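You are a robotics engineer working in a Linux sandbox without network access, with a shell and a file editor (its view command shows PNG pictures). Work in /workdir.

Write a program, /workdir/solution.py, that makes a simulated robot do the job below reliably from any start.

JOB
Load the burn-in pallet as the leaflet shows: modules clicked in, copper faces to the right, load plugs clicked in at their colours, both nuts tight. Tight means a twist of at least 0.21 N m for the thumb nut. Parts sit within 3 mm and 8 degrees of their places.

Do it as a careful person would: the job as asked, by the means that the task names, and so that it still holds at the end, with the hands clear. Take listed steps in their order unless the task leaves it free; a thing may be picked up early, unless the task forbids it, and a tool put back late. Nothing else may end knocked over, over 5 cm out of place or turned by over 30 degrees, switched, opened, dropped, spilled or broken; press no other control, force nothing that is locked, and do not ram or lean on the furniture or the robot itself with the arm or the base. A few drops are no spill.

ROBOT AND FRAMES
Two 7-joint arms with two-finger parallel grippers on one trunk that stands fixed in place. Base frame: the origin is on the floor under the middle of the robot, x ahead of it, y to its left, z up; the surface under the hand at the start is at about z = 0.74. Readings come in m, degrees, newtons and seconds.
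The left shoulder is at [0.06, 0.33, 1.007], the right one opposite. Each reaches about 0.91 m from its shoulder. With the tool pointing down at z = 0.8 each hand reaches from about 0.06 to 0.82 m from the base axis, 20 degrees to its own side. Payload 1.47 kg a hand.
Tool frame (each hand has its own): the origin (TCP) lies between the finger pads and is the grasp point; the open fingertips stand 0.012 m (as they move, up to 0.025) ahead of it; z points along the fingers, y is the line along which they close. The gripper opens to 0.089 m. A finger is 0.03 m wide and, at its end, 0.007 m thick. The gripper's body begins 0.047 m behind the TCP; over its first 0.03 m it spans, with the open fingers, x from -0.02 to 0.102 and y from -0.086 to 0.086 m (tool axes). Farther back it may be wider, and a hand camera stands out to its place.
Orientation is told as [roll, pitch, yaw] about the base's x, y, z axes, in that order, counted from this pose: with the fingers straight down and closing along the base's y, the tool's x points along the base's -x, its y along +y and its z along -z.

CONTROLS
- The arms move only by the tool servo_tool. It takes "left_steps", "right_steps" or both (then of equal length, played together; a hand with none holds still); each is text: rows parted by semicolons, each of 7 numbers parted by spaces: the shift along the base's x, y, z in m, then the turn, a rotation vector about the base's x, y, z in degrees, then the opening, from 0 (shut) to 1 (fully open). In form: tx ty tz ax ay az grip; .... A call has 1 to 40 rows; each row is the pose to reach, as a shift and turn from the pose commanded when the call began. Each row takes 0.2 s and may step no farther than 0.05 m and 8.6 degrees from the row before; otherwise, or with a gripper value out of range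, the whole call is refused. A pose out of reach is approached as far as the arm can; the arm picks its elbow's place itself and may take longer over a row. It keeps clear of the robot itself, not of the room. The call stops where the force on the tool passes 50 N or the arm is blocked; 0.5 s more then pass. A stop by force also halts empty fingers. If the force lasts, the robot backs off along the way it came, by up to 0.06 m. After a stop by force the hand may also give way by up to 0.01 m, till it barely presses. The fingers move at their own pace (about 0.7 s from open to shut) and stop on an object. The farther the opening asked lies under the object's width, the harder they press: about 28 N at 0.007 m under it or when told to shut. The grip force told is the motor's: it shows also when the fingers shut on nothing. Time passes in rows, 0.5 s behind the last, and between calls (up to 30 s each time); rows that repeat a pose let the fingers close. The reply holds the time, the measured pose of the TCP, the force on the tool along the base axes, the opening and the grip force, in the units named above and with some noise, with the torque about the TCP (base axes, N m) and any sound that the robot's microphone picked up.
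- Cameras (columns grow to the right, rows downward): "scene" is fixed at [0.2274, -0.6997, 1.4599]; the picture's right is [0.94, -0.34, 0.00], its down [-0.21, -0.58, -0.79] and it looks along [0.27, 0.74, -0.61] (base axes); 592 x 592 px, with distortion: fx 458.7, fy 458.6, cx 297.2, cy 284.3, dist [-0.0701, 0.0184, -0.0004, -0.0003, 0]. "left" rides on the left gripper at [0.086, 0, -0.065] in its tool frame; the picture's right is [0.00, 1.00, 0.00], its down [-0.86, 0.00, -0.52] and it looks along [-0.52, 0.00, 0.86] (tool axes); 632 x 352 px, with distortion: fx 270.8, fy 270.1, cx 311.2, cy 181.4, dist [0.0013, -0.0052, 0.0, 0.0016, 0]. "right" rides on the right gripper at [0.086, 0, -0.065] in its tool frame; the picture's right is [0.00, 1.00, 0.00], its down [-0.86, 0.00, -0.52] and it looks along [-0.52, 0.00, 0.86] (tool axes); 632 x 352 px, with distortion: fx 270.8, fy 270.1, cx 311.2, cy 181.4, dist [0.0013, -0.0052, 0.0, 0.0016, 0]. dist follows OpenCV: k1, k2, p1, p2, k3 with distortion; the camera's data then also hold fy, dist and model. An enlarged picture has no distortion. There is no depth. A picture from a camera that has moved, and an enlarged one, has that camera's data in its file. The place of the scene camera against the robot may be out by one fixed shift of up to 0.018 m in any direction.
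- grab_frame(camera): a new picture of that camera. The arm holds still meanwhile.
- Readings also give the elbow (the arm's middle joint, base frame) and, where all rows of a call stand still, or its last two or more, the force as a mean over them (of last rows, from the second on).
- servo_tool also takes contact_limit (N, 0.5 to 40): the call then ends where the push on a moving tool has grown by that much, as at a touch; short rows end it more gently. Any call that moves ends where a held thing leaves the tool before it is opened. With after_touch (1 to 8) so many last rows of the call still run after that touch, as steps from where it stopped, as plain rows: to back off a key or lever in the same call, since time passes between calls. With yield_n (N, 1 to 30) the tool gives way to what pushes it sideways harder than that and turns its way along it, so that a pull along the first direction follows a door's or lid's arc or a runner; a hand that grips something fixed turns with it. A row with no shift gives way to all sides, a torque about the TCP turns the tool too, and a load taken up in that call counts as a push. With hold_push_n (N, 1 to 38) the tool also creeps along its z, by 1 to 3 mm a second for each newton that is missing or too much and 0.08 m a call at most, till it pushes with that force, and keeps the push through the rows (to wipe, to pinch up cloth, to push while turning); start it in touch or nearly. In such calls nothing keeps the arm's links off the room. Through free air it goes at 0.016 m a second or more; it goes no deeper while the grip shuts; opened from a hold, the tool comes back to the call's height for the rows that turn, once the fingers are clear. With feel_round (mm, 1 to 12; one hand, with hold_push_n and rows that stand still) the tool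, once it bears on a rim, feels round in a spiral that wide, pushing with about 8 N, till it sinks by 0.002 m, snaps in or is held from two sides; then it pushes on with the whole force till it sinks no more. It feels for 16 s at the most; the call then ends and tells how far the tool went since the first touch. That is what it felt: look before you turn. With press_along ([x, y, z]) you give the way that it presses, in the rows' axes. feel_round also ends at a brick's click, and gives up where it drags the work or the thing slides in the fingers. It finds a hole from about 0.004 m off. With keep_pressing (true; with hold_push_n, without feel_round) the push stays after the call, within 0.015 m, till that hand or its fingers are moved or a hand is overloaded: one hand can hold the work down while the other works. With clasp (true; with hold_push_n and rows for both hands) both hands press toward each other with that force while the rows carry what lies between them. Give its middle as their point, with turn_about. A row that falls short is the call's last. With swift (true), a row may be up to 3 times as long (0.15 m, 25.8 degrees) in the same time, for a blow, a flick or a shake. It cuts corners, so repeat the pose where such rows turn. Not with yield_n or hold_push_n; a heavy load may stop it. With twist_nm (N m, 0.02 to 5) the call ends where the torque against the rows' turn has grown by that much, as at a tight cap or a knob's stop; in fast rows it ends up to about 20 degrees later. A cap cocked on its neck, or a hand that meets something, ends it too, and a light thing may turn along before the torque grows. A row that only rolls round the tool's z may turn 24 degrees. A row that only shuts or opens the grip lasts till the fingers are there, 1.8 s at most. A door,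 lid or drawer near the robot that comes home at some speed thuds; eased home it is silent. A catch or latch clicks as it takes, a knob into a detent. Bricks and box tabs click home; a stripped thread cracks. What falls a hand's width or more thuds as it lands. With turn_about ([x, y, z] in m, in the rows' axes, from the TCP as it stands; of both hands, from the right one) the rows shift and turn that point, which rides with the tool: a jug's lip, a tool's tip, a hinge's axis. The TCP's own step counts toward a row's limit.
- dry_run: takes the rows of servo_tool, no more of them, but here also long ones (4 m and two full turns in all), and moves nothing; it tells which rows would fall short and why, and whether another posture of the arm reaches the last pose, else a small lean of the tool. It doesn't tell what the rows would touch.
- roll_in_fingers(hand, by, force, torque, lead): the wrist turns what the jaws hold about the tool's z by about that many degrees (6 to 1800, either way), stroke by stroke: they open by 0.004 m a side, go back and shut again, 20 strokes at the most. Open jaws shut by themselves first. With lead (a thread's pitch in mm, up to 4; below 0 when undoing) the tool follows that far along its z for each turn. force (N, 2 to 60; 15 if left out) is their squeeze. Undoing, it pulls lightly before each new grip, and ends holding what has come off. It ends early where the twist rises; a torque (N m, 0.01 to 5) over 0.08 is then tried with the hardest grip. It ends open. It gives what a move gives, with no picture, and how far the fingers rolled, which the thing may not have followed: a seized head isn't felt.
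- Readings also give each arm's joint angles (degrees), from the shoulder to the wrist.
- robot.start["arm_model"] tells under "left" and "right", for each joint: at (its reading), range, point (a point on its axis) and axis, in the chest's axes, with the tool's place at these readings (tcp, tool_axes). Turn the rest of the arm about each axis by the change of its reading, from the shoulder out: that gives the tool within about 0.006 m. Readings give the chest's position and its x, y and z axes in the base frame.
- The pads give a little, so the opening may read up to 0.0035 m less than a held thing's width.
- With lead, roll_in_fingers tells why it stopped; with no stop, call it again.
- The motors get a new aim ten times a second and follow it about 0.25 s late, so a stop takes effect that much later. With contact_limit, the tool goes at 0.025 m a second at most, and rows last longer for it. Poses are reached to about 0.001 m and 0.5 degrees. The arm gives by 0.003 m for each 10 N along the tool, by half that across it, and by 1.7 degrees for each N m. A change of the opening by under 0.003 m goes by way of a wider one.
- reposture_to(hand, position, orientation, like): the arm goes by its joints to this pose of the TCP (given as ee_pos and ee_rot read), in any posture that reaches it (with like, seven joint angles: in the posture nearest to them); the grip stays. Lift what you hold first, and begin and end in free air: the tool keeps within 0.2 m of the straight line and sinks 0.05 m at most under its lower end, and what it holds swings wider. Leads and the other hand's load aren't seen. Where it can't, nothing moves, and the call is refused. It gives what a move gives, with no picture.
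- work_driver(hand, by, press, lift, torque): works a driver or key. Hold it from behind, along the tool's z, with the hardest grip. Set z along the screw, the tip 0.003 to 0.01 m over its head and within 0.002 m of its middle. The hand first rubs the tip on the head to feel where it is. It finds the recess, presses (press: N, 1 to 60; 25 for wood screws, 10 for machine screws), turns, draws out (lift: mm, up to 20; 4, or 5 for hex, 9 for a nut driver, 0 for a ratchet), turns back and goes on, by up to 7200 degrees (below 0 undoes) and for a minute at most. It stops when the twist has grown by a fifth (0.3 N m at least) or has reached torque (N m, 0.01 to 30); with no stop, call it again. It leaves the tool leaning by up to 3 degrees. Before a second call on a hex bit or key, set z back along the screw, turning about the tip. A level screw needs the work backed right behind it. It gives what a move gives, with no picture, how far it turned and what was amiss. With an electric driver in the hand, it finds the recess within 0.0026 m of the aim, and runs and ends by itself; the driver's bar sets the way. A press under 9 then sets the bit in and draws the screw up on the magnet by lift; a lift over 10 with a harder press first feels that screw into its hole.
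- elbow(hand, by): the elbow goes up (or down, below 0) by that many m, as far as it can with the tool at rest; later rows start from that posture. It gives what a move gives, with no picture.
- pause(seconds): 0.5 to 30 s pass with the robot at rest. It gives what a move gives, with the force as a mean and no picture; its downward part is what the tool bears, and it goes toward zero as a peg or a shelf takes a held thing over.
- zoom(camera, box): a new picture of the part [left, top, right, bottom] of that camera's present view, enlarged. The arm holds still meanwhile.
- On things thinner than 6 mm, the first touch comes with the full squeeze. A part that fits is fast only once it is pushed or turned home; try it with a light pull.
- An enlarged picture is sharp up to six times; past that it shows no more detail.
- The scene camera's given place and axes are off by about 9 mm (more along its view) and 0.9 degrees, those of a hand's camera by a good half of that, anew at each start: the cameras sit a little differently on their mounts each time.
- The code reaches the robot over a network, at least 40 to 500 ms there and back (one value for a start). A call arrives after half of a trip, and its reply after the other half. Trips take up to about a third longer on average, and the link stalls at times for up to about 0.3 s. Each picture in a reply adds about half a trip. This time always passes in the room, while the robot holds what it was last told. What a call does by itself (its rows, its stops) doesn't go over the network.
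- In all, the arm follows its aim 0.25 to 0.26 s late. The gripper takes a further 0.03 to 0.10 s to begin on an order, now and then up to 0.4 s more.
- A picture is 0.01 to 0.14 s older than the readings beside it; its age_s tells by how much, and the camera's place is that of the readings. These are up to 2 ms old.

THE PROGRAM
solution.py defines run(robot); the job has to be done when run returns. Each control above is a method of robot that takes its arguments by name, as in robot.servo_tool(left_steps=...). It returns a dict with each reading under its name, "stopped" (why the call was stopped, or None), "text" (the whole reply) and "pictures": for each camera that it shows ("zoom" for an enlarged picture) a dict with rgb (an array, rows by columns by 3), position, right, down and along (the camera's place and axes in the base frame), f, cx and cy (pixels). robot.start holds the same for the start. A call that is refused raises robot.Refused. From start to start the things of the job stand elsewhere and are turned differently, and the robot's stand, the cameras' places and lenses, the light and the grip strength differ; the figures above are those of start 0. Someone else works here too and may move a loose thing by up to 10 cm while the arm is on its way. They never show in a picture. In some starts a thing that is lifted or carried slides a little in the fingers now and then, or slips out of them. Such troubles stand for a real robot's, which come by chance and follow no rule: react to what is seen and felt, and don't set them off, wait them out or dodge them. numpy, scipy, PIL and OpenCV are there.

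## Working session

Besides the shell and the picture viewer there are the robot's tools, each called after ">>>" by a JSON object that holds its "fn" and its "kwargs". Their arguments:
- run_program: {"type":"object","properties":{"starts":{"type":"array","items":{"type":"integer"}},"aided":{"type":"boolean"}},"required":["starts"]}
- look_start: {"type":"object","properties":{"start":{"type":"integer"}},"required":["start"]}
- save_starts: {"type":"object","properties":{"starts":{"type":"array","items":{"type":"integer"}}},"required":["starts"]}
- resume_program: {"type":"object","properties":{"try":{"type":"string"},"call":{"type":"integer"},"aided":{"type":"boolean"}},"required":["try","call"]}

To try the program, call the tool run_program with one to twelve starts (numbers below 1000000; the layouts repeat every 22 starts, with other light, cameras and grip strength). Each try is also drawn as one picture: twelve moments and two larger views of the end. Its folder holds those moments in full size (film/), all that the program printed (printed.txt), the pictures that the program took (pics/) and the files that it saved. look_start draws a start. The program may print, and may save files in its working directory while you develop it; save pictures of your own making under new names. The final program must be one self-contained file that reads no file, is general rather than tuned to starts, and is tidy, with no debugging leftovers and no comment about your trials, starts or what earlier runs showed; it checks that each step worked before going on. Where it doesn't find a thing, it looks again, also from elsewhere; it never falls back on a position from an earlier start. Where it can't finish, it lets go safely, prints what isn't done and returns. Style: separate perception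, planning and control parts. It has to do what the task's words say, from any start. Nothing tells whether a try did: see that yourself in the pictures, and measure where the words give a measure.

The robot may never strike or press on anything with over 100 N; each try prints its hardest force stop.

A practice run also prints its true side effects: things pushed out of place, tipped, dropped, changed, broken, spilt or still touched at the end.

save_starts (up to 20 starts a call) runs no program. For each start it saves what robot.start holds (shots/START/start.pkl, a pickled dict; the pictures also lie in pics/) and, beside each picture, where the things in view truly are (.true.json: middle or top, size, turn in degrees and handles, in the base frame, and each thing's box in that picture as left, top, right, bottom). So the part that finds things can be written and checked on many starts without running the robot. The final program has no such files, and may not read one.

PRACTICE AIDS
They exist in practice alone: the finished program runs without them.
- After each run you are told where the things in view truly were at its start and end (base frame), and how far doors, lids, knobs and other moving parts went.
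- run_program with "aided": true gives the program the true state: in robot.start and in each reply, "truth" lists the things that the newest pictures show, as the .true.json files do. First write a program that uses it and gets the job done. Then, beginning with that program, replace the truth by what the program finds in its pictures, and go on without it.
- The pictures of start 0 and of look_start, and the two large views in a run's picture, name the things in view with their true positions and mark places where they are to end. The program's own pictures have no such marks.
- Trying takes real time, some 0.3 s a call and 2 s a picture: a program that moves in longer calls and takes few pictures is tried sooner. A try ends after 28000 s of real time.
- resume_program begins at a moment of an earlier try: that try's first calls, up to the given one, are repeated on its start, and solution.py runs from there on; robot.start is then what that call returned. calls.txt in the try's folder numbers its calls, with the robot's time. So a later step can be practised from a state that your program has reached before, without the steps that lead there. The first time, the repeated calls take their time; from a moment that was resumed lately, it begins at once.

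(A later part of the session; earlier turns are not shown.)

```bash
cd /workdir; cat src/36_bench.py
```

```text
# =============================================================================
# Perception: the state of the bench
# =============================================================================

ROUGH_FLOOR = 0.74
CHART, FINE_CHART = Chart(*AREA, 0.002), Chart(*AREA, 0.001)
CLUTTER_LEVELS = np.arange(0.0, 0.081, 0.01)
LEAFLET_SLOPE, LEAFLET_TOP, LEAFLET_SKEW = 1.74, 0.27, 0.035
DOUBTFUL, PALLET_IN_PLACE, FLAT_BONUS = 0.35, 0.5, 0.12


class Bench:
    """Where the known things are, and how high everything else stands above the bench."""

    def __init__(self, pallet, sockets):
        self.floor, self.sockets = pallet.p[2], sockets
        self.pallet = Thing(PALLET, pallet)
        self.things = [self.pallet]
        self.surface = np.zeros(CHART.shape, bool)
        self.leaflets, self.clutter = np.zeros((2, *CHART.shape), np.float32)
        self.failed_reaches = []

    def of_kind(self, kind):
        return [thing for thing in self.things if thing.kind is kind]

    def loose(self, kind, colour=""):
        return [thing for thing in self.of_kind(kind) if thing.holder is not self.pallet and thing.colour == colour]

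    def seated(self, *kinds):
        return [thing for thing in self.things if thing.kind in kinds and thing.holder is self.pallet]

    def empty_seats(self, kind):
        taken = [self.pallet.pose.inverse()(thing.middle)[0] / MM for thing in self.seated(kind)]
        return [x for x in FITTINGS[kind].xs if all(abs(x - other) > 10 for other in taken)]

    def lacking(self, kind):
        """One entry for each thing of a kind that is not known: its colour, if it has one."""
        if kind is PLUG:
            return [colour for colour in COLOURS if all(thing.colour != colour for thing in self.things)]
        return [""] * (PARTS.get(kind, 1) - len(self.of_kind(kind)))

    def has_room_for(self, thing, rivals):
        return thing.colour in self.lacking(thing.kind) and not any(map(thing.overlaps, rivals))

    def is_in_seat(self, thing):
        kind, fitting, pose = thing.kind, FITTINGS[thing.kind], self.pallet.pose.inverse() * thing.pose
        offsets = [pose(kind.middle) - fitting.seat(x)(kind.middle) for x in self.empty_seats(kind)]
        near = any(np.hypot(x, y) < 0.003 and -0.003 - fitting.thread * MM < z < 0.0025 for x, y, z in offsets)
        return near and min(twin.gap(Pose())[1] for twin in kind.twin_poses(pose)) < 9

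    def put(self, thing, pose):
        """Note a thing's new pose, and that of all it holds."""
        for held in self.things:
            if held.holder is thing:
                held.pose = pose * thing.pose.inverse() * held.pose
        thing.pose = pose

    def forget(self, thing):
        self.things = [other for other in self.things if thing not in (other, other.holder)]

    @cached_property
    def leaflet_covers(self):
        """Steps of boxes that lie inside the leaflets."""
        boxes = []
        for level in np.arange(0.02, LEAFLET_TOP, 0.02):
            for row, column, rows, columns, _ in cv2.connectedComponentsWithStats(np.uint8(self.leaflets.T >= level))[2][1:]:
                low, high = CHART.places([(row, column), (row + rows, column + columns)])
                boxes.append(((low[0] + LEAFLET_SKEW / 2, low[1], self.floor), (*high, self.floor + level)))
        return [(Pose(), np.array(boxes))]

    def covers(self, thing):
        """What may hide a thing from a camera."""
        near = [other for other in self.things if other is not thing
                and np.linalg.norm(other.middle - thing.middle) < 0.06 + other.kind.shape.radius + thing.kind.shape.radius]
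        return [(other.pose, other.kind.shape.solids) for other in near] + self.leaflet_covers

    def views_of(self, point, views, count=4):
        return views_of(point, views, count, self.leaflet_covers)

    def likeness(self, thing, views):
        """How well the edges and colours in the views bear a thing out."""
        shape, covers = thing.kind.shape, self.covers(thing)
        match = edge_support(shape, thing.pose, views, covers) * tone_support(shape, thing.pose, views, covers, thing.colour)
        return match * min(0.5 + 0.25 * len(views_of(thing.middle, views, 2)), 1.0)

    def relief(self, margin, without=(), clutter=True):
        """The height above the bench of whatever stands at each cell of the fine chart, grown by a margin."""
        pieces = [thing.pose(piece) for thing in self.things if thing not in without for piece in thing.kind.pieces]
        heights = np.zeros(FINE_CHART.shape, np.float32)
        for corners in sorted(pieces, key=lambda corners: corners[:, 2].max()):
            FINE_CHART.draw(heights, corners, corners[:, 2].max() - self.floor + margin, margin)
        rest = cv2.dilate(np.maximum(self.leaflets, self.clutter * clutter), disc(margin / CHART.cell))
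        return np.maximum(heights, cv2.resize(rest + margin * (rest > 0), FINE_CHART.shape[::-1]))

    def free_spots(self, without):
        """For each cell of the chart, how far the bare bench reaches around it."""
        bare = self.surface & (self.relief(0.0, without)[::2, ::2] == 0)
        return cv2.distanceTransform(np.uint8(bare), cv2.DIST_L2, 5) * CHART.cell

    def map_surface(self, views):
        """Find how far the bench reaches, and the leaflets that lean on it."""
        bare = np.any([CHART.marked(view, has_tone(view.hsv, "bench") & view.clear, self.floor) for view in views], axis=0)
        rows, columns = (np.flatnonzero(bare.sum(axis=axis) * CHART.cell > 0.25) for axis in (1, 0))
        self.surface[rows[0]:rows[-1], columns[0]:columns[-1]] = True
        white = sum(np.int32(CHART.marked(view, has_tone(view.hsv, "white") & view.clear, self.floor)) for view in views)
        seen = sum(np.int32(CHART.marked(view, view.clear, self.floor)) for view in views)
        paper = np.uint8((2 * white >= seen) & (seen > 0) & self.surface & ~bare & (self.relief(0.0)[::2, ::2] == 0))
        for outline in cv2.findContours(cv2.morphologyEx(paper, cv2.MORPH_OPEN, disc(1)), cv2.RETR_EXTERNAL, 1)[0]:
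            if min(cv2.minAreaRect(outline)[1]) * CHART.cell > 0.04 and outline[:, 0, 1].max() > rows[-1] - 10:
                card = cv2.fillConvexPoly(np.zeros(CHART.shape, np.uint8), cv2.convexHull(outline), 1)
                card[outline[:, 0, 1].min() + int(LEAFLET_SKEW / CHART.cell):] = 0
                behind_foot = np.cumsum(np.maximum.accumulate(card, axis=0), axis=0, dtype=np.float32) * CHART.cell
                self.leaflets = np.maximum(self.leaflets, np.minimum(LEAFLET_SLOPE * behind_foot, LEAFLET_TOP))

    def unexplained(self, view, relief):
        """The pixels of a view that show neither the bare bench nor anything in a relief."""
        pixels = np.dstack(np.meshgrid(*(np.arange(2, count, 4) for count in view.size)))
        known = ~CHART.lookup(self.surface, view.lift(pixels, self.floor))
        for height in np.arange(0.002, min(LEAFLET_TOP, view.pose.p[2] - self.floor), 0.006):
            known |= FINE_CHART.lookup(relief, view.lift(pixels, self.floor + height)) > height
        known = cv2.resize(np.uint8(known), tuple(view.size), interpolation=cv2.INTER_NEAREST) > 0
        return view.clear & ~known & ~has_tone(view.hsv, "bench")

    def map_clutter(self, views):
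        """Carve out the things that belong to no known kind, where the views show the bench."""
        relief = self.relief(0.005, clutter=False)
        masks = [(view, has_tone(view.hsv, "bench") & view.clear, self.unexplained(view, relief)) for view in views]
        standing = np.any([CHART.marked(view, odd, self.floor) for view, _, odd in masks], axis=0)
        heights = np.zeros(CHART.shape, np.float32)
        for level in CLUTTER_LEVELS:
            standing &= ~np.any([CHART.marked(view, bare, self.floor + level) for view, bare, _ in masks], axis=0)
            standing = cv2.morphologyEx(np.uint8(standing), cv2.MORPH_OPEN, disc(1)) > 0
            heights[standing] = level + CLUTTER_LEVELS[1]
        seen = sum(np.int32(CHART.marked(view, view.clear, self.floor)) for view in views)
        self.clutter = np.where(seen >= 2, heights, np.maximum(heights, self.clutter))

    def unknown_spots(self, reach):
        """Points round which all the clutter lies, the highest share of it first."""
        left, spots = np.float32(self.clutter > 0), []
        while left.sum() * CHART.cell ** 2 > 2e-4:
            share = cv2.blur(left, (int(reach / CHART.cell),) * 2) * left
            spots.append(np.array([*CHART.places(np.unravel_index(share.argmax(), share.shape)), self.floor]))
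            left[np.linalg.norm(CHART.points() - spots[-1][:2], axis=2) < reach] = 0.0
        return spots

    def shows(self, thing, views):
        """Whether the views show a thing where it is believed to be."""
        return refit(thing.kind, thing.pose, views, self.covers(thing), 0.002, 2.0)[1] > DOUBTFUL

    def confirm(self, thing, views, shift=0.004, degrees=4.0):
        """Refit a thing to the views; False if they show that it is no longer there."""
        pose, match = refit(thing.kind, thing.pose, views, self.covers(thing), shift, degrees)
        if match > DOUBTFUL:
            self.put(thing, right_way_round(thing.kind, pose, views, self.covers(thing)))
        return match > DOUBTFUL

    def follow_pallet(self, views):
        """Refit the pallet, as far as the views show it; False if they show that it has gone."""
        pallet, covers = self.pallet, self.covers(self.pallet)
        if sum(scan.count for scan in scan_edges(PALLET.shape, pallet.pose, views, MM, covers)) < 60:
            return True
        pose = fit_shape(PALLET.shape, pallet.pose, views, slack((0.001, 0.001, 0), (0, 0, 0.2)), covers=covers)
        if edge_support(PALLET.shape, pose, views, covers) < PALLET_IN_PLACE:
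            return self.confirm(pallet, views, 0.01, 4.0)
        self.put(pallet, pose)
        return True

    def find_pallet(self, views):
        """Find the pallet after it has been moved; False if the views do not show it."""
        before = self.pallet.pose
        self.put(self.pallet, min(guess_pallet(views, self.floor), key=lambda pose: pose.gap(before)[1]))
        if not self.confirm(self.pallet, views, 0.016, 4.0):
            self.put(self.pallet, before)
            return False
        return True

    def update(self, views, low, high):
        """Bring a part of the bench up to date, as far as things lie as usual."""
        for thing in list(self.things):
            near = self.views_of(thing.middle, views)
            inside = ((thing.middle[:2] > low) & (thing.middle[:2] < high)).all()
            if inside and len(near) > 1 and self.pallet not in (thing, thing.holder) and not self.confirm(thing, near):
                self.forget(thing)
        self.search(views, low, high, caution=0.15)
        self.map_clutter(views)

    def search(self, views, low=AREA[0], high=AREA[1], caution=0.0):
        """Look for the missing things that lie as usual in a part of the bench."""
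        chart = Chart(np.maximum(low, AREA[0]), np.minimum(high, AREA[1]), CHART.cell)
        points = chart.points()
        allowed = CHART.lookup(self.surface, points) & (FINE_CHART.lookup(self.relief(0.0, clutter=False), points) == 0)
        found = [(match, Thing(kind, pose)) for kind in (RACK, *PARTS) if self.lacking(kind) for pose, match
                 in detect(kind, views, chart, self.floor, allowed, len(self.lacking(kind)), self.leaflet_covers)]
        self.add(found, views, caution)
        self.add(self.racked_plugs(views), views, caution)

    def racked_plugs(self, views):
        for rack, y in grid(self.of_kind(RACK), RACK_Y):
            plug = Thing(PLUG, rack.pose * Pose(np.array([0, y, RACK_TOP]) * MM), holder=rack)
            plug.pose, match = settle_on_edges(PLUG, plug.pose, self.views_of(plug.middle, views), self.covers(plug), shift=0.002)
            yield match, plug

    def add(self, found, views, caution):
        """Take in the likeliest of the things found, as far as they are missing and leave each other room."""
        for _, thing in sorted(found, key=lambda entry: -entry[0]):
            near = self.views_of(thing.middle, views)
            thing.pose = right_way_round(thing.kind, thing.pose, near, self.covers(thing))
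            if thing.kind is PLUG:
                thing.colour = plug_colour(thing.pose, near, self.covers(thing))
            rivals = [other for other in self.things if other is not thing.holder]
            if self.has_room_for(thing, rivals) and self.likeness(thing, near) > thing.kind.sure + caution:
                self.things.append(thing)

    def hunt(self, kind, colour, views, point, reach):
        """The best guess at a missing part near a point, however it lies: its likeness, and the part."""
        reliefs = cv2.erode(self.relief(0.0, clutter=False), disc(3)), self.relief(0.004)
        poses = Hunt(kind, colour, views, *reliefs, self.floor).likely_poses(Chart(point - reach, point + reach, 0.004))
        seats = [self.pallet.pose * FITTINGS[kind].seat(x) for x in self.empty_seats(kind)]
        poses += [seat.raised(level * MM) for seat in seats if np.abs(seat.p - point)[:2].max() < reach
                  for level in np.arange(-FITTINGS[kind].thread, 11, 4)]
        tilted = [Thing(kind, fit_freely(kind, pose, views, self.covers(Thing(kind, pose))), colour) for pose in poses]
        flat = [Thing(kind, settle_on_edges(kind, pose, views, self.covers(thing), 0.003, 4.0)[0], colour)
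                for thing in tilted if (pose := kind.laid_flat(thing.pose, self.floor))]
        guesses = [(self.likeness(thing, views), thing) for thing in tilted + flat if self.has_room_for(thing, self.of_kind(kind))]
        return max(guesses, key=lambda guess: guess[0] + FLAT_BONUS * (guess[1] in flat), default=(0.0, None))

    def hunt_everywhere(self, kind, colour, views, reach=0.1):
        """Guesses at a missing part from all over the bench, the best first."""
        tiles = Chart(*AREA, 2 * reach).points().reshape(-1, 2) + reach
        tiles = [np.array([*tile, self.floor]) for tile in tiles if CHART.lookup(self.surface, tile + corners_of((-reach,) * 2, (reach,) * 2)).any()]
        guesses = [self.hunt(kind, colour, self.views_of(tile, views), tile, reach) for tile in tiles if len(self.views_of(tile, views)) > 1]
        return [thing for _, thing in sorted(guesses, key=lambda guess: -guess[0]) if thing]

    def take_in(self, thing, views):
        """Note a part that a hunt has found. One that lies in a seat counts as loaded, unless it has to lock there."""
        if not FITTINGS[thing.kind].locks and self.is_in_seat(thing):
            thing.holder = self.pallet
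        self.things.append(thing)
        self.map_clutter(views)
```

```bash
cd /workdir; cat src/50_arm.py src/52_mover.py src/54_scout.py
```

```text
# =============================================================================
# Control: one arm
# =============================================================================

FULL_OPENING = 0.089
FAST, STEADY, FINE = 0.047, 0.008, 0.002
ROW_TURN, CALL_ROWS, CALL_TURN = 8.2, 40, 160.0
TREMOR_BY_STEP = ((FINE, STEADY, FAST), (0.0005, 0.0009, 0.0024))
STIFFNESS, LIGHT_TOUCH = 1400.0, 3.0
WHOLE_PICTURE = [0, 0, 632, 352]


class Arm:
    """Moves one hand through absolute poses and keeps its latest readings.

    Rows count from the commanded pose, which the robot does not tell. It is tracked as the aim, with
    a doubt (m) that says how much the readings, which tremble with each move, may correct it.
    """

    def __init__(self, robot, hand):
        self.robot, self.hand, self.camera = robot, hand, Camera()
        self.reply, self.offsets, self.clicks = robot.start, [], 0
        self.aim, self.doubt, self.opening = self.reading, 0.001, FULL_OPENING

    def _read(self, name):
        return self.reply[f"{self.hand}_{name}"]

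    @property
    def reading(self):
        turned = Rotation.from_euler("xyz", self._read("ee_rot"), degrees=True).as_matrix()
        return Pose(self._read("ee_pos"), turned @ TOOL_DOWN)

    @property
    def offset(self):
        """What to add to the arm's readings so that they agree with its camera's places."""
        return self.camera.shift + (np.median(self.offsets[-25:], axis=0) if self.offsets else 0.0)

    @property
    def pose(self):
        return self.reading.shifted(self.offset)

    @property
    def target(self):
        """The pose that the arm was last told to hold."""
        return self.aim.shifted(self.offset)

    @property
    def joints(self):
        return np.array(self._read("joint angles"))

    @property
    def is_twisted(self):
        """Whether the wrist has folded over the wrong way, so that it cannot follow the usual paths."""
        return self.joints[5] < best_postures(self.hand, [self.pose])[0][0, 5] - 70

    @property
    def width(self):
        return self._read("gripper_width")

    @property
    def force(self):
        return np.array(self.reply.get(f"{self.hand}_mean force") or self._read("force"))

    @property
    def stopped(self):
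        return self.reply["stopped"] or ""

    def _note(self, reply):
        """Keep a reply, and count the catches that were heard to take, less those heard to let go."""
        self.reply, heard = reply, str(reply.get("heard", ""))
        self.clicks += heard.count("snap") + heard.count("click") - heard.count("pop")

    def _servo(self, poses, **options):
        grip = np.clip(self.opening / FULL_OPENING, 0.0, 1.0)
        rows = [(*(pose.p - self.aim.p), *rotation_vector(pose.R @ self.aim.R.T), grip) for pose in poses]
        text = "; ".join(" ".join(f"{value:.5f}" for value in row) for row in rows)
        self._note(self.robot.servo_tool(**{f"{self.hand}_steps": text}, **options))

    def _track(self, path):
        """Update the aim after a call along a path; True if the hand got to its end."""
        distance, angle = path[-1].gap(self.reading)
        if "on the row's line" in self.stopped:
            self.aim, self.doubt = nearest_on(path, self.reading.p), np.hypot(self.doubt, 0.0005)
            return False
        if self.stopped or distance > 0.012 + 2 * self.doubt or angle > 3.0:
            self.aim, self.doubt = self.reading, 0.004
            return False
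        steps = [max(shift, 0.004 * degrees) for shift, degrees in map(Pose.gap, path, path[1:])]
        tremor = np.interp(max([step for step in steps if step > 1e-4][-3:], default=FAST), *TREMOR_BY_STEP)
        trust = self.doubt ** 2 / (self.doubt ** 2 + tremor ** 2 + (np.linalg.norm(self.force) / STIFFNESS) ** 2 / 2)
        self.aim, self.doubt = path[-1].toward(self.reading, trust), np.hypot(self.doubt * np.sqrt(1 - trust), 0.0001)
        return True

    def follow(self, path, step=FAST, **options):
        """Move through the poses of a path; True if the hand arrived."""
        rows = [pose.shifted(-self.offset) for pose in path]
        while rows:
            rows = evenly_spaced([self.aim, *rows], step, ROW_TURN)
            call = list(itertools.takewhile(lambda pose: self.aim.gap(pose)[1] < CALL_TURN, rows[:CALL_ROWS]))
            rows = rows[len(call):]
            self._servo(call, **options)
            if not self._track([self.aim, *call]):
                return False
        return True

    def creep(self, path, force=LIGHT_TOUCH):
        """Move slowly through the poses of a path; False if something was met on the way."""
        return self.follow(path, 0.005, contact_limit=force)

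    def jump(self, pose):
        """Go to a pose by the joints, into the easiest posture; False if the robot refuses."""
        aim = pose.shifted(-self.offset)
        angles = Rotation.from_matrix(aim.R @ TOOL_DOWN).as_euler("xyz", degrees=True)
        try:
            self._note(self.robot.reposture_to(hand=self.hand, position=aim.p.tolist(), orientation=angles.tolist(),
                                               like=best_postures(self.hand, [pose])[0][0].tolist()))
        except self.robot.Refused:
            return False
        self.doubt = 0.0002
        return self._track([aim, aim])

    def set_fingers(self, opening):
        self.opening = opening
        self._servo([self.aim] * 2)

    def feel_round(self, force):
        """Feel for the way down past a rim, push on with a force, then ease off."""
        self._servo([self.aim] * 3, hold_push_n=force, press_along=[0, 0, -1], feel_round=4)
        if "the measured one" in self.stopped:
            self.aim, self.doubt = self.reading, 0.0007
        else:
            self.aim, self.doubt = Pose(self.reading.p - self.force / STIFFNESS, self.aim.R), 0.0015
            self.follow([Pose(self.pose.p, self.aim.R)], STEADY)

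    def push(self, force):
        """Push down a short way, until a force is met."""
        self.creep([self.target.raised(-FINE * k) for k in range(1, 9)], force)

    def bear_down(self):
        """Change any pull on the load into a light push, so that opening the fingers does not lift it."""
        self.follow([self.target.raised(min(self.force[2] - 1.5, 0.0) / STIFFNESS)], FINE / 2)

    def roll(self, degrees, torque):
        """Turn a nut along its thread; returns how far the fingers rolled, and whether they met the torque."""
        self._note(self.robot.roll_in_fingers(hand=self.hand, by=degrees, force=15, torque=torque,
                                              lead=float(np.sign(degrees)) * THREAD_PITCH))
        self.aim, self.doubt, self.opening = self.reading, 0.001, self.width
        return abs(float(self.reply.get("fingers rolled", 0.0))), "torque asked for" in self.stopped

    def twist(self, torque):
        """Turn clockwise with the hardest grip until it is met, then wind up; True once the hand holds a torque at rest."""
        self.set_fingers(0.0)
        self._servo([self.aim.turned(turn(Z_AXIS, -degrees)) for degrees in range(1, 21)], twist_nm=torque)
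        for _ in range(10):
            if self._read("ft_torque")[2] < torque:
                self._servo([self.aim.turned(turn(Z_AXIS, -0.25))] * 2)
        self.aim, self.doubt = self.reading, 0.001
        return self._read("ft_torque")[2] >= torque

    def look(self):
        view = View(self.robot.zoom(camera=self.hand, box=WHOLE_PICTURE)["pictures"]["zoom"], self.camera, self.width)
        self.offsets.append(view.tool.p - self.camera.shift - self.reading.p)
        return view
# =============================================================================
# Control: getting about
# =============================================================================


class Mishap(Exception):
    """A step did not work; the bench has to be looked at again round a point."""

    def __init__(self, what, where):
        super().__init__(what)
        self.where = np.array(where)


class Stuck(Exception):
    """The job cannot be finished."""


@dataclass
class Load:
    """A part in the fingers: its width, its pose in the tool frame, and how it looks to the hand's camera."""
    thing: Thing
    width: float
    held: Pose
    looks: Shape


class Mover:
    """Takes one hand at a time about the bench, with its load, while the other is parked."""

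    def __init__(self, robot):
        self.arms = {hand: Arm(robot, hand) for hand in SHOULDER}
        self.arm = self.bench = self.load = None

    def surroundings(self):
        """The points that ride with the tool, the relief that they have to clear, and its floor."""
        arm, load = self.arm, self.load
        points = hand_points(round(max(arm.opening, arm.width), 3), round(arm.width, 3))
        if load:
            points = np.vstack([points, load.held(part_points(load.thing.kind))])
        if not self.bench:
            return points, np.zeros(FINE_CHART.shape), ROUGH_FLOOR
        return points, self.bench.relief(ROUTE_MARGIN, without=[load.thing] if load else []), self.bench.floor

    def use(self, hand):
        if self.arm is not self.arms[hand]:
            self.park()
            self.arm = self.arms[hand]
        return self.arm

    def park(self):
        if self.arm:
            self._cross(PARKED[self.arm.hand])
            self.arm.jump(PARKED[self.arm.hand])
            self.arm = None

    def check_load(self):
        """Note where the load is now, or raise a mishap if it has left the fingers."""
        load = self.load
        if load:
            load.thing.pose = self.arm.pose * load.held
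            if self.arm.width < load.width - 0.006:
                self.load = None
                self.bench.forget(load.thing)
                raise Mishap(f"the {load.thing} slipped out of the fingers", load.thing.middle)

    def _cross(self, goal):
        """Go over everything toward a pose; returns the pose reached, or None if the arm fell short."""
        arm = self.arm
        path = plan_route(arm.hand, arm.target, arm.joints[6], goal, *self.surroundings())
        arrived = arm.follow(path + path[-1:])
        self.check_load()
        return path[-1] if arrived else None

    def go(self, goal):
        """Go to a pose in free air, feeling the way where that lies low."""
        arm = self.arm
        reached = self._cross(goal)
        if not reached or (arm.is_twisted and not self.load):
            self.park()
            reached = self.use(arm.hand) and self._cross(goal)
        if not reached or (reached.gap(goal)[0] > 0.001 and not arm.creep([goal, goal])):
            self.check_load()
            self.rise()
            raise Mishap("the way is blocked", goal.p)
        self.check_load()

    def hover(self, tool, least=HOVER):
        """Go to just above a pose."""
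        self.go(hover_over(tool, *self.surroundings(), least))

    def rise(self, least=0.0):
        """Go straight up until hand and load are clear of everything."""
        start = self.arm.target
        top = hover_over(start, *self.surroundings(), least)
        self.arm.follow([start.toward(top, 0.004 / max(top.p[2] - start.p[2], 0.004)), top, top], STEADY)
        self.check_load()

    def reach_in(self, stop):
        """Feel the way from above to a stop with the fingers open; True if they got there."""
        arm, gate, way = self.arm, stop.gate, unit(stop.way_out)
        arm.creep([gate.raised(arm.target.p[2] - gate.p[2]), gate, *(stop.tool.shifted(FINE * k * way) for k in (3, 2, 1, 0))])
        return dot(arm.pose.p - stop.tool.p, way) < 0.0035

    def withdraw(self, stop):
        """Open the fingers, draw them off the part at a stop, and rise."""
        arm, self.load = self.arm, None
        arm.set_fingers(stop.opening)
        if stop.way_out[:2].any():
            way = unit(stop.way_out)
            arm.follow([arm.target.shifted(way * max(dot(stop.gate.p - arm.target.p, way), 0.0))], STEADY)
        self.rise(HOVER)

    def look_from(self, pose):
        self.go(pose)
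        return self.arm.look()
# =============================================================================
# Control: looking
# =============================================================================

WELL_CALIBRATED, WORTH_A_LOOK = 0.6, 0.4
LOOK_DISTANCE, LOOK_REACH, CLOSE_REACH = 0.26, 0.17, 0.04


class Scout:
    """Takes the cameras round and keeps the state of the bench true."""

    def __init__(self, mover):
        self.mover, self.variants = mover, itertools.count()

    @property
    def bench(self):
        return self.mover.bench

    def sweep(self, hand):
        arm, views = self.mover.use(hand), []
        arm.opening = 0.0
        for pose in sweep_poses(hand):
            arm.follow(swing_path(hand, arm.target, arm.joints[6], pose) + [pose, pose])
            views.append(arm.look())
        return views

    def survey(self):
        """Find the pallet, calibrate both cameras on it, and find all else."""
        for _ in range(3):
            sweeps = {hand: self.sweep(hand) for hand in SHOULDER}
            for views in sweeps.values():
                balance_white(views)
            views = sum(sweeps.values(), [])
            pallet, close_views = self.calibrate(sweeps, guess_pallet(views, ROUGH_FLOOR))
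            if pallet:
                self.mover.bench = Bench(pallet, read_labels(pallet, views + close_views))
                self.bench.map_surface(views)
                self.bench.search(views)
                self.bench.map_clutter(views)
                return
        raise Stuck("the pallet was not found")

    def calibrate(self, sweeps, guesses):
        """The pallet's pose and the views taken of it, once both cameras agree on it."""
        fits, views = {}, []
        for hand in reversed(sweeps):
            self.mover.use(hand).camera.shift[:] = 0.0
            close = [self.mover.look_from(pose) for pose in calibration_poses(hand, guesses[0])]
            fits[hand], support = calibrate(guesses, close, sweeps[hand])
            if support < WELL_CALIBRATED:
                return None, []
            guesses, views = [fits[hand]], views + close
        if farthest_move(PALLET, *fits.values()) > 0.005:
            return None, []
        pallet = Pose.toward(*fits.values(), 0.5)
        for hand, fit in fits.items():
            self.mover.arms[hand].camera.shift[:] = pallet.p - fit.p
        return pallet, views

    def look_round(self, point, count=3):
        """Views of a point from several sides, by the hand that holds a load or else the nearer one."""
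        mover = self.mover
        if not mover.load:
            distances = {hand: np.linalg.norm(point - SHOULDER[hand]) - 0.08 * (arm is mover.arm)
                         for hand, arm in mover.arms.items()}
            mover.use(min(distances, key=distances.get)).opening = 0.0
        point = np.array([*point[:2], self.bench.floor + 0.02])
        poses = viewpoints(mover.arm.hand, point, LOOK_DISTANCE, count, next(self.variants), *mover.surroundings())
        return [mover.look_from(pose) for pose in poses]

    def refresh(self, point, kind):
        """Look again at all that lies round a point, and hunt there for the missing parts of a kind."""
        views = self.look_round(point)
        if not self.bench.follow_pallet(views):
            self.find_pallet()
        self.bench.update(views, point[:2] - LOOK_REACH, point[:2] + LOOK_REACH)
        for colour in self.bench.lacking(kind):
            likeness, guess = self.bench.hunt(kind, colour, views, point, LOOK_REACH)
            if likeness > WORTH_A_LOOK:
                self.follow_up(guess, views)

    def follow_up(self, guess, views):
        """Look at a guess from more sides, and take the part in if it is there."""
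        views = self.look_round(guess.middle) + self.bench.views_of(guess.middle, views, 2)
        likeness, thing = self.bench.hunt(guess.kind, guess.colour, views, guess.middle, CLOSE_REACH)
        if likeness > guess.kind.sure + 0.05:
            self.bench.take_in(thing, views)

    def find_pallet(self):
        for _ in range(2):
            if self.bench.find_pallet(self.look_round(self.bench.pallet.middle)):
                return
        raise Stuck("the pallet was not found again")

    def searches(self, kind, colour):
        """Search for a part step by step: all over the bench, at the best guesses, and wherever something may hide it."""
        views = sum((self.sweep(hand) for hand in SHOULDER), [])
        yield self.bench.update(views, *AREA)
        for guess in self.bench.hunt_everywhere(kind, colour, views)[:4]:
            yield self.follow_up(guess, views)
        halves = [self.bench.pallet.pose(side * 0.085 * X_AXIS) for side in SIDES]
        for spot in halves + self.bench.unknown_spots(LOOK_REACH * 0.7):
            yield self.refresh(spot, kind)

    def find(self, kind, colour):
        """Search until one more part of a kind and colour is known."""
        lacking = self.bench.lacking(kind).count(colour)
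        for _ in itertools.chain(self.searches(kind, colour), self.searches(kind, colour)):
            if self.bench.lacking(kind).count(colour) < lacking:
                return
        raise Stuck(f"a {Thing(kind, Pose(), colour)} was not found")

    def sight(self, thing, views):
        """Refit a thing to views."""
        if not self.bench.confirm(thing, views, shift=0.008, degrees=8.0):
            raise Mishap(f"the {thing} is not where it was", thing.middle)

    def sees(self, thing):
        """Whether a thing shows where it is believed to be, from here or else from other sides."""
        return self.bench.shows(thing, [self.mover.arm.look()]) or self.bench.shows(thing, self.look_round(thing.middle))
```

```bash
cd /workdir; cat src/56_handler.py src/58_job.py
```

```text
# =============================================================================
# Control: handling a part
# =============================================================================

AS_PLANNED = 0.004
SEATED, NEARLY_SEATED = 0.002, 0.012
TIGHTENING_TORQUE, PROOF_TORQUE = 0.3, 0.28


class Handler:
    """Picks parts up, and puts them into their seats or down on the bench."""

    def __init__(self, mover, scout):
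        self.mover, self.scout = mover, scout

    @property
    def bench(self):
        return self.mover.bench

    @property
    def arm(self):
        return self.mover.arm

    def run(self, thing, carry, x):
        """Do one carry, toward the seat at x. A reach that fails is noted, so that the next plan tries another."""
        try:
            pick = self.take_hold(thing, carry)
            if pick:
                self.deliver(thing, pick, carry, x)
        except Mishap:
            self.bench.failed_reaches.append((carry.place if self.mover.load else carry.pick).tool)
            raise

    def deliver(self, thing, pick, carry, x):
        if carry.use == "slide":
            self.slide(carry)
        elif thing.kind is NUT and self.bench.is_in_seat(thing) and self.is_fast():
            self.let_go(pick, self.bench.pallet)
        else:
            self.mover.rise(0.02)
            if carry.use == "fit":
                self.fit(carry.place, x)
            else:
                self.set_down(carry.place)

    def lose(self, thing, what):
        """Give up on where a thing is: it has to be found anew."""
        self.bench.forget(thing)
        raise Mishap(what, thing.middle)

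    def take_hold(self, thing, carry):
        """Shut the fingers on a part; returns the stop, or None if the part lies too far from where it was planned for."""
        mover, before = self.mover, thing.pose
        if thing.kind is BAR:
            self.scout.sight(thing, self.scout.look_round(thing.middle, 2))
        arm = mover.use(carry.hand)
        arm.opening = carry.pick.opening
        mover.hover(carry.pick.moved(thing.pose * before.inverse()).gate, 0.0)
        self.scout.sight(thing, [arm.look()])
        if farthest_move(thing.kind, before, thing.pose) > AS_PLANNED:
            return None
        pick = carry.pick.moved(thing.pose * before.inverse())
        if not mover.reach_in(pick):
            mover.withdraw(pick)
            self.lose(thing, f"the hand met something on its way to the {thing}")
        arm.set_fingers(0.0)
        view = arm.look()
        if abs(arm.width - carry.width) > 0.003:
            mover.withdraw(pick)
            self.lose(thing, f"the fingers missed the {thing}")
        held = squared_by_pads(carry.grasp.inverse(), view.tool.inverse() * pick.part)
        thing.holder, mover.load = None, Load(thing, arm.width, held, learn_looks(thing.kind, held, view))
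        return pick

    def look_at_load(self):
        """Take a picture, and note how the load has slid in the fingers; returns the picture."""
        load, view = self.mover.load, self.arm.look()
        load.held = pose_in_fingers(load.looks, load.held, view)
        self.mover.check_load()
        return view

    def line_up(self, stop, x=None):
        """Hover over a stop, on the bench or in the seat at x; returns it as load and pallet now are."""
        mover, load, pallet = self.mover, self.mover.load, self.bench.pallet
        kind = load.thing.kind
        height = HOVER if x is None else (FITTINGS[kind].entry + 10) * MM
        for _ in range(5):
            before = pallet.pose
            mover.hover(stop.tool, height)
            view = self.look_at_load()
            if x is not None and not self.bench.follow_pallet([view]):
                self.scout.find_pallet()
                mover.hover(stop.tool, height)
            part = pallet.pose * before.inverse() * stop.part
            tool = part * load.held.inverse()
            if farthest_move(kind, stop.tool * load.held, part) < AS_PLANNED and tool.gap(stop.tool)[1] < 3:
                return Stop(part, tool, stop.opening, stop.way_out)
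            planner = Planner(self.bench, load.thing)
            site = planner.site(part) if x is None else planner.seat(x)
            stop = site.stop_for(self.arm.hand, load.held.inverse(), load.width)
            if not stop:
                break
        raise Mishap(f"the {load.thing} cannot be put down as it is held", load.thing.middle)

    def let_go(self, stop, holder=None):
        thing = self.mover.load.thing
        thing.pose, thing.holder = stop.part, holder
        self.mover.withdraw(stop)

    def lower(self, tool, levels):
        """Lower the load over a tool pose through some levels, until it touches; returns how far above the pose it stops."""
        arm = self.arm
        start = arm.target.p[2] - tool.p[2]
        arm.creep([tool.raised(level) for level in (start, *(level for level in levels if level < start))])
        self.mover.check_load()
        return arm.pose.p[2] - tool.p[2]

    def set_down(self, stop):
        thing, stop = self.mover.load.thing, self.line_up(stop)
        if self.lower(stop.tool, FINE * np.arange(3, -10, -1)) > NEARLY_SEATED:
            self.mover.rise(HOVER)
            raise Mishap(f"the {thing} met something on its way down", stop.part.p)
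        self.let_go(stop)

    def slide(self, carry):
        arm, thing = self.arm, self.mover.load.thing
        start, shift = arm.target, carry.place.part.p - carry.pick.part.p
        arm.creep([start.raised(0.001), start.raised(0.001).shifted(shift), start.shifted(shift)], force=8.0)
        self.let_go(replace(carry.place, part=thing.pose.shifted((arm.target.p - start.p) * (1, 1, 0))))

    def fit(self, stop, x):
        """Put the load into the seat at x, and see that it is there."""
        thing = self.mover.load.thing
        fitting = FITTINGS[thing.kind]
        for _ in range(3):
            stop = self.line_up(stop, x)
            left = self.insert(stop.tool, fitting)
            if left < min(NEARLY_SEATED, fitting.entry * MM / 2):
                break
            self.mover.rise(fitting.entry * MM)
        else:
            raise Mishap(f"the {thing} does not go in", thing.middle)
        if fitting.clicks:
            self.arm.bear_down()
        is_home = self.screw_on() if fitting.thread else left < SEATED
        self.let_go(replace(stop, part=stop.part.raised(-fitting.thread * MM)), self.bench.pallet)
        if not (is_home and (fitting.clicks or self.scout.sees(thing))):
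            self.lose(thing, f"the {thing} is not in its seat")

    def insert(self, tool, fitting):
        """Lower the load into its seat, feeling for the way in where it bears on a rim.

        Returns how far it stays above the seat: nothing once it has clicked, and all the way if it should have.
        """
        arm, clicks, entry = self.arm, self.arm.clicks, fitting.entry * MM
        steps = FINE * np.arange(3, -5, -1)
        levels = [*(level for level in entry + steps[:6] if level > steps[0]), *steps]
        left = self.lower(tool, levels)
        for _ in range(3):
            if arm.clicks > clicks or left < SEATED:
                break
            arm.feel_round(fitting.push)
            self.mover.check_load()
            before, left = left, arm.pose.p[2] - tool.p[2]
            if arm.clicks <= clicks and left > SEATED:
                left = self.lower(arm.target.raised(-left), levels)
            if left > before - 0.001:
                break
        if not fitting.clicks:
            return left
        if arm.clicks <= clicks and left < SEATED:
            arm.push(fitting.push)
        return 0.0 if arm.clicks > clicks else entry

    def is_fast(self):
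        """Try the load with a light pull."""
        start = self.arm.target
        held_back = not self.arm.creep([start.raised(0.001 * k) for k in range(1, 7)], force=2.5)
        self.arm.creep([start])
        return held_back

    def run_down(self, degrees):
        """Turn the nut between the fingers by so much at most; returns how far until it got tight, or None."""
        turned = 0.0
        while degrees - turned > 30:
            rolled, tight = self.arm.roll(min(degrees - turned, 1800), TIGHTENING_TORQUE)
            turned += max(rolled, 90)
            if tight:
                return turned
        return None

    def screw_on(self):
        """Screw the load down its stud; True if it got tight there. A nut that binds on the way is taken off again."""
        thread, nut = 360 * FITTINGS[NUT].thread / THREAD_PITCH, self.mover.load.thing
        turned = self.run_down(thread + 720)
        if turned and turned < thread / 2:
            self.arm.roll(-turned - 540, 2 * TIGHTENING_TORQUE)
            self.arm.set_fingers(0.0)
            if not self.is_fast():
                self.mover.rise(HOVER)
                raise Mishap(f"the {nut} binds on its thread", nut.middle)
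            return False
        return turned is not None

    def prove_tight(self):
        """Turn the nut between the fingers until it stands the proof torque; True if it does."""
        return self.arm.twist(PROOF_TORQUE) or (self.run_down(1440) is not None and self.arm.twist(PROOF_TORQUE))

    def push_home(self, fitting):
        """Push the part between the fingers down; True if it clicks."""
        arm, clicks = self.arm, self.arm.clicks
        arm.set_fingers(0.0)
        arm.push(fitting.push)
        arm.bear_down()
        return arm.clicks > clicks

    def secure(self, thing):
        """Take hold of a seated part again, and turn it tight or push it home; True if that worked."""
        carry, pallet = Planner(self.bench, thing).revisit(), self.bench.pallet
        if not carry:
            return False
        before, arm = pallet.pose, self.mover.use(carry.hand)
        arm.opening = carry.pick.opening
        self.mover.hover(carry.pick.tool)
        if not self.bench.follow_pallet([arm.look()]):
            self.scout.find_pallet()
            return False
        stop = carry.pick.moved(pallet.pose * before.inverse())
        done = self.mover.reach_in(stop) and (self.prove_tight() if thing.kind is NUT else self.push_home(FITTINGS[thing.kind]))
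        self.mover.withdraw(stop)
        self.bench.failed_reaches += [stop.tool] * (not done)
        return done

    def free_hand(self):
        """Put whatever is held down, on the bare bench if it can be, and forget it; returns where it was left."""
        mover, load = self.mover, self.mover.load
        if not load:
            return []
        for _ in range(3):
            stop = mover.load and Planner(self.bench, load.thing).set_down(self.arm.hand, load.held.inverse(), load.width)
            if stop:
                try:
                    self.set_down(stop)
                except Mishap:
                    self.bench.failed_reaches.append(stop.tool)
        if mover.load:
            self.arm.creep([self.arm.target.raised(self.bench.floor - self.arm.target.p[2])])
            self.let_go(Stop(self.arm.pose * load.held, self.arm.pose, load.width + 0.01, HOVER * Z_AXIS))
        self.bench.forget(load.thing)
        return [load.thing.middle]
# =============================================================================
# Control: the job
# =============================================================================

SPARE_ATTEMPTS = 20


class Job:
    """The steps of the leaflet, in their order."""

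    def __init__(self, robot):
        self.mover = Mover(robot)
        self.scout = Scout(self.mover)
        self.handler = Handler(self.mover, self.scout)
        self.doubts, self.tight = [], []

    @property
    def bench(self):
        return self.mover.bench

    @property
    def missing_clicks(self):
        """How many seated parts have been heard to come out of their catch again."""
        return len(self.bench.seated(MODULE, PLUG)) - sum(arm.clicks for arm in self.mover.arms.values())

    def do(self):
        for arm in self.mover.arms.values():
            arm.jump(PARKED[arm.hand])
        self.scout.survey()
        for kind in PARTS:
            self.load_all(kind)
            if kind is MODULE:
                self.click_in(MODULE)
        for nut in self.bench.seated(NUT):
            self.tight += [nut] * any(self.attempt(NUT, self.handler.secure, nut) for _ in range(4))
        self.click_in(PLUG)

    def attempt(self, kind, action, *arguments):
        """Do something with a kind of part, after clearing up any mishap before it; None if there is a new one."""
        try:
            self.doubts += self.handler.free_hand()
            while self.doubts:
                point = self.doubts[-1]
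                self.doubts = [other for other in self.doubts if np.linalg.norm((other - point)[:2]) > LOOK_REACH / 3]
                self.scout.refresh(point, kind)
            return action(*arguments)
        except Mishap as mishap:
            print(f"Trouble: {mishap}.")
            self.doubts.append(mishap.where)
            return None

    def load_all(self, kind):
        for _ in range(2 * PARTS[kind] + SPARE_ATTEMPTS):
            if self.attempt(kind, self.advance, kind):
                return
        raise Stuck(f"a {kind.name} cannot be brought to its seat")

    def advance(self, kind):
        """Bring a part into the next seat, or nearer to it; True once all the seats are filled."""
        if not self.bench.empty_seats(kind):
            return True
        x, colour = next_seat(self.bench, kind)
        things = self.bench.loose(kind, colour)
        if not things:
            self.scout.find(kind, colour)
            return False
        plan = plan_next(self.bench, things, x)
        if not plan:
            self.handler.lose(things[0], f"the {things[0]} cannot be reached")
        self.handler.run(*plan, x)
        return False

    def click_in(self, kind):
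        """Push the seated parts of a kind home once more, as long as a click is missing."""
        for thing in 2 * self.bench.seated(kind)[::-1]:
            if self.missing_clicks > 0:
                self.attempt(kind, self.handler.secure, thing)

    def not_done(self):
        if not self.bench:
            return ["everything"]
        left = [f"{len(self.bench.empty_seats(kind))} x {kind.name}" for kind in PARTS if self.bench.empty_seats(kind)]
        return left + ["clicking a part in"] * (self.missing_clicks > 0) + ["tightening the nuts"] * (len(self.tight) < PARTS[NUT])

    def finish(self):
        self.handler.free_hand()
        self.mover.park()


def run(robot):
    job = Job(robot)
    for stage in (job.do, job.finish):
        try:
            stage()
        except Exception as trouble:
            print(f"Stopped: {trouble}.")
    print(f"Not done: {', '.join(job.not_done())}." if job.not_done() else "The pallet is loaded.")
```

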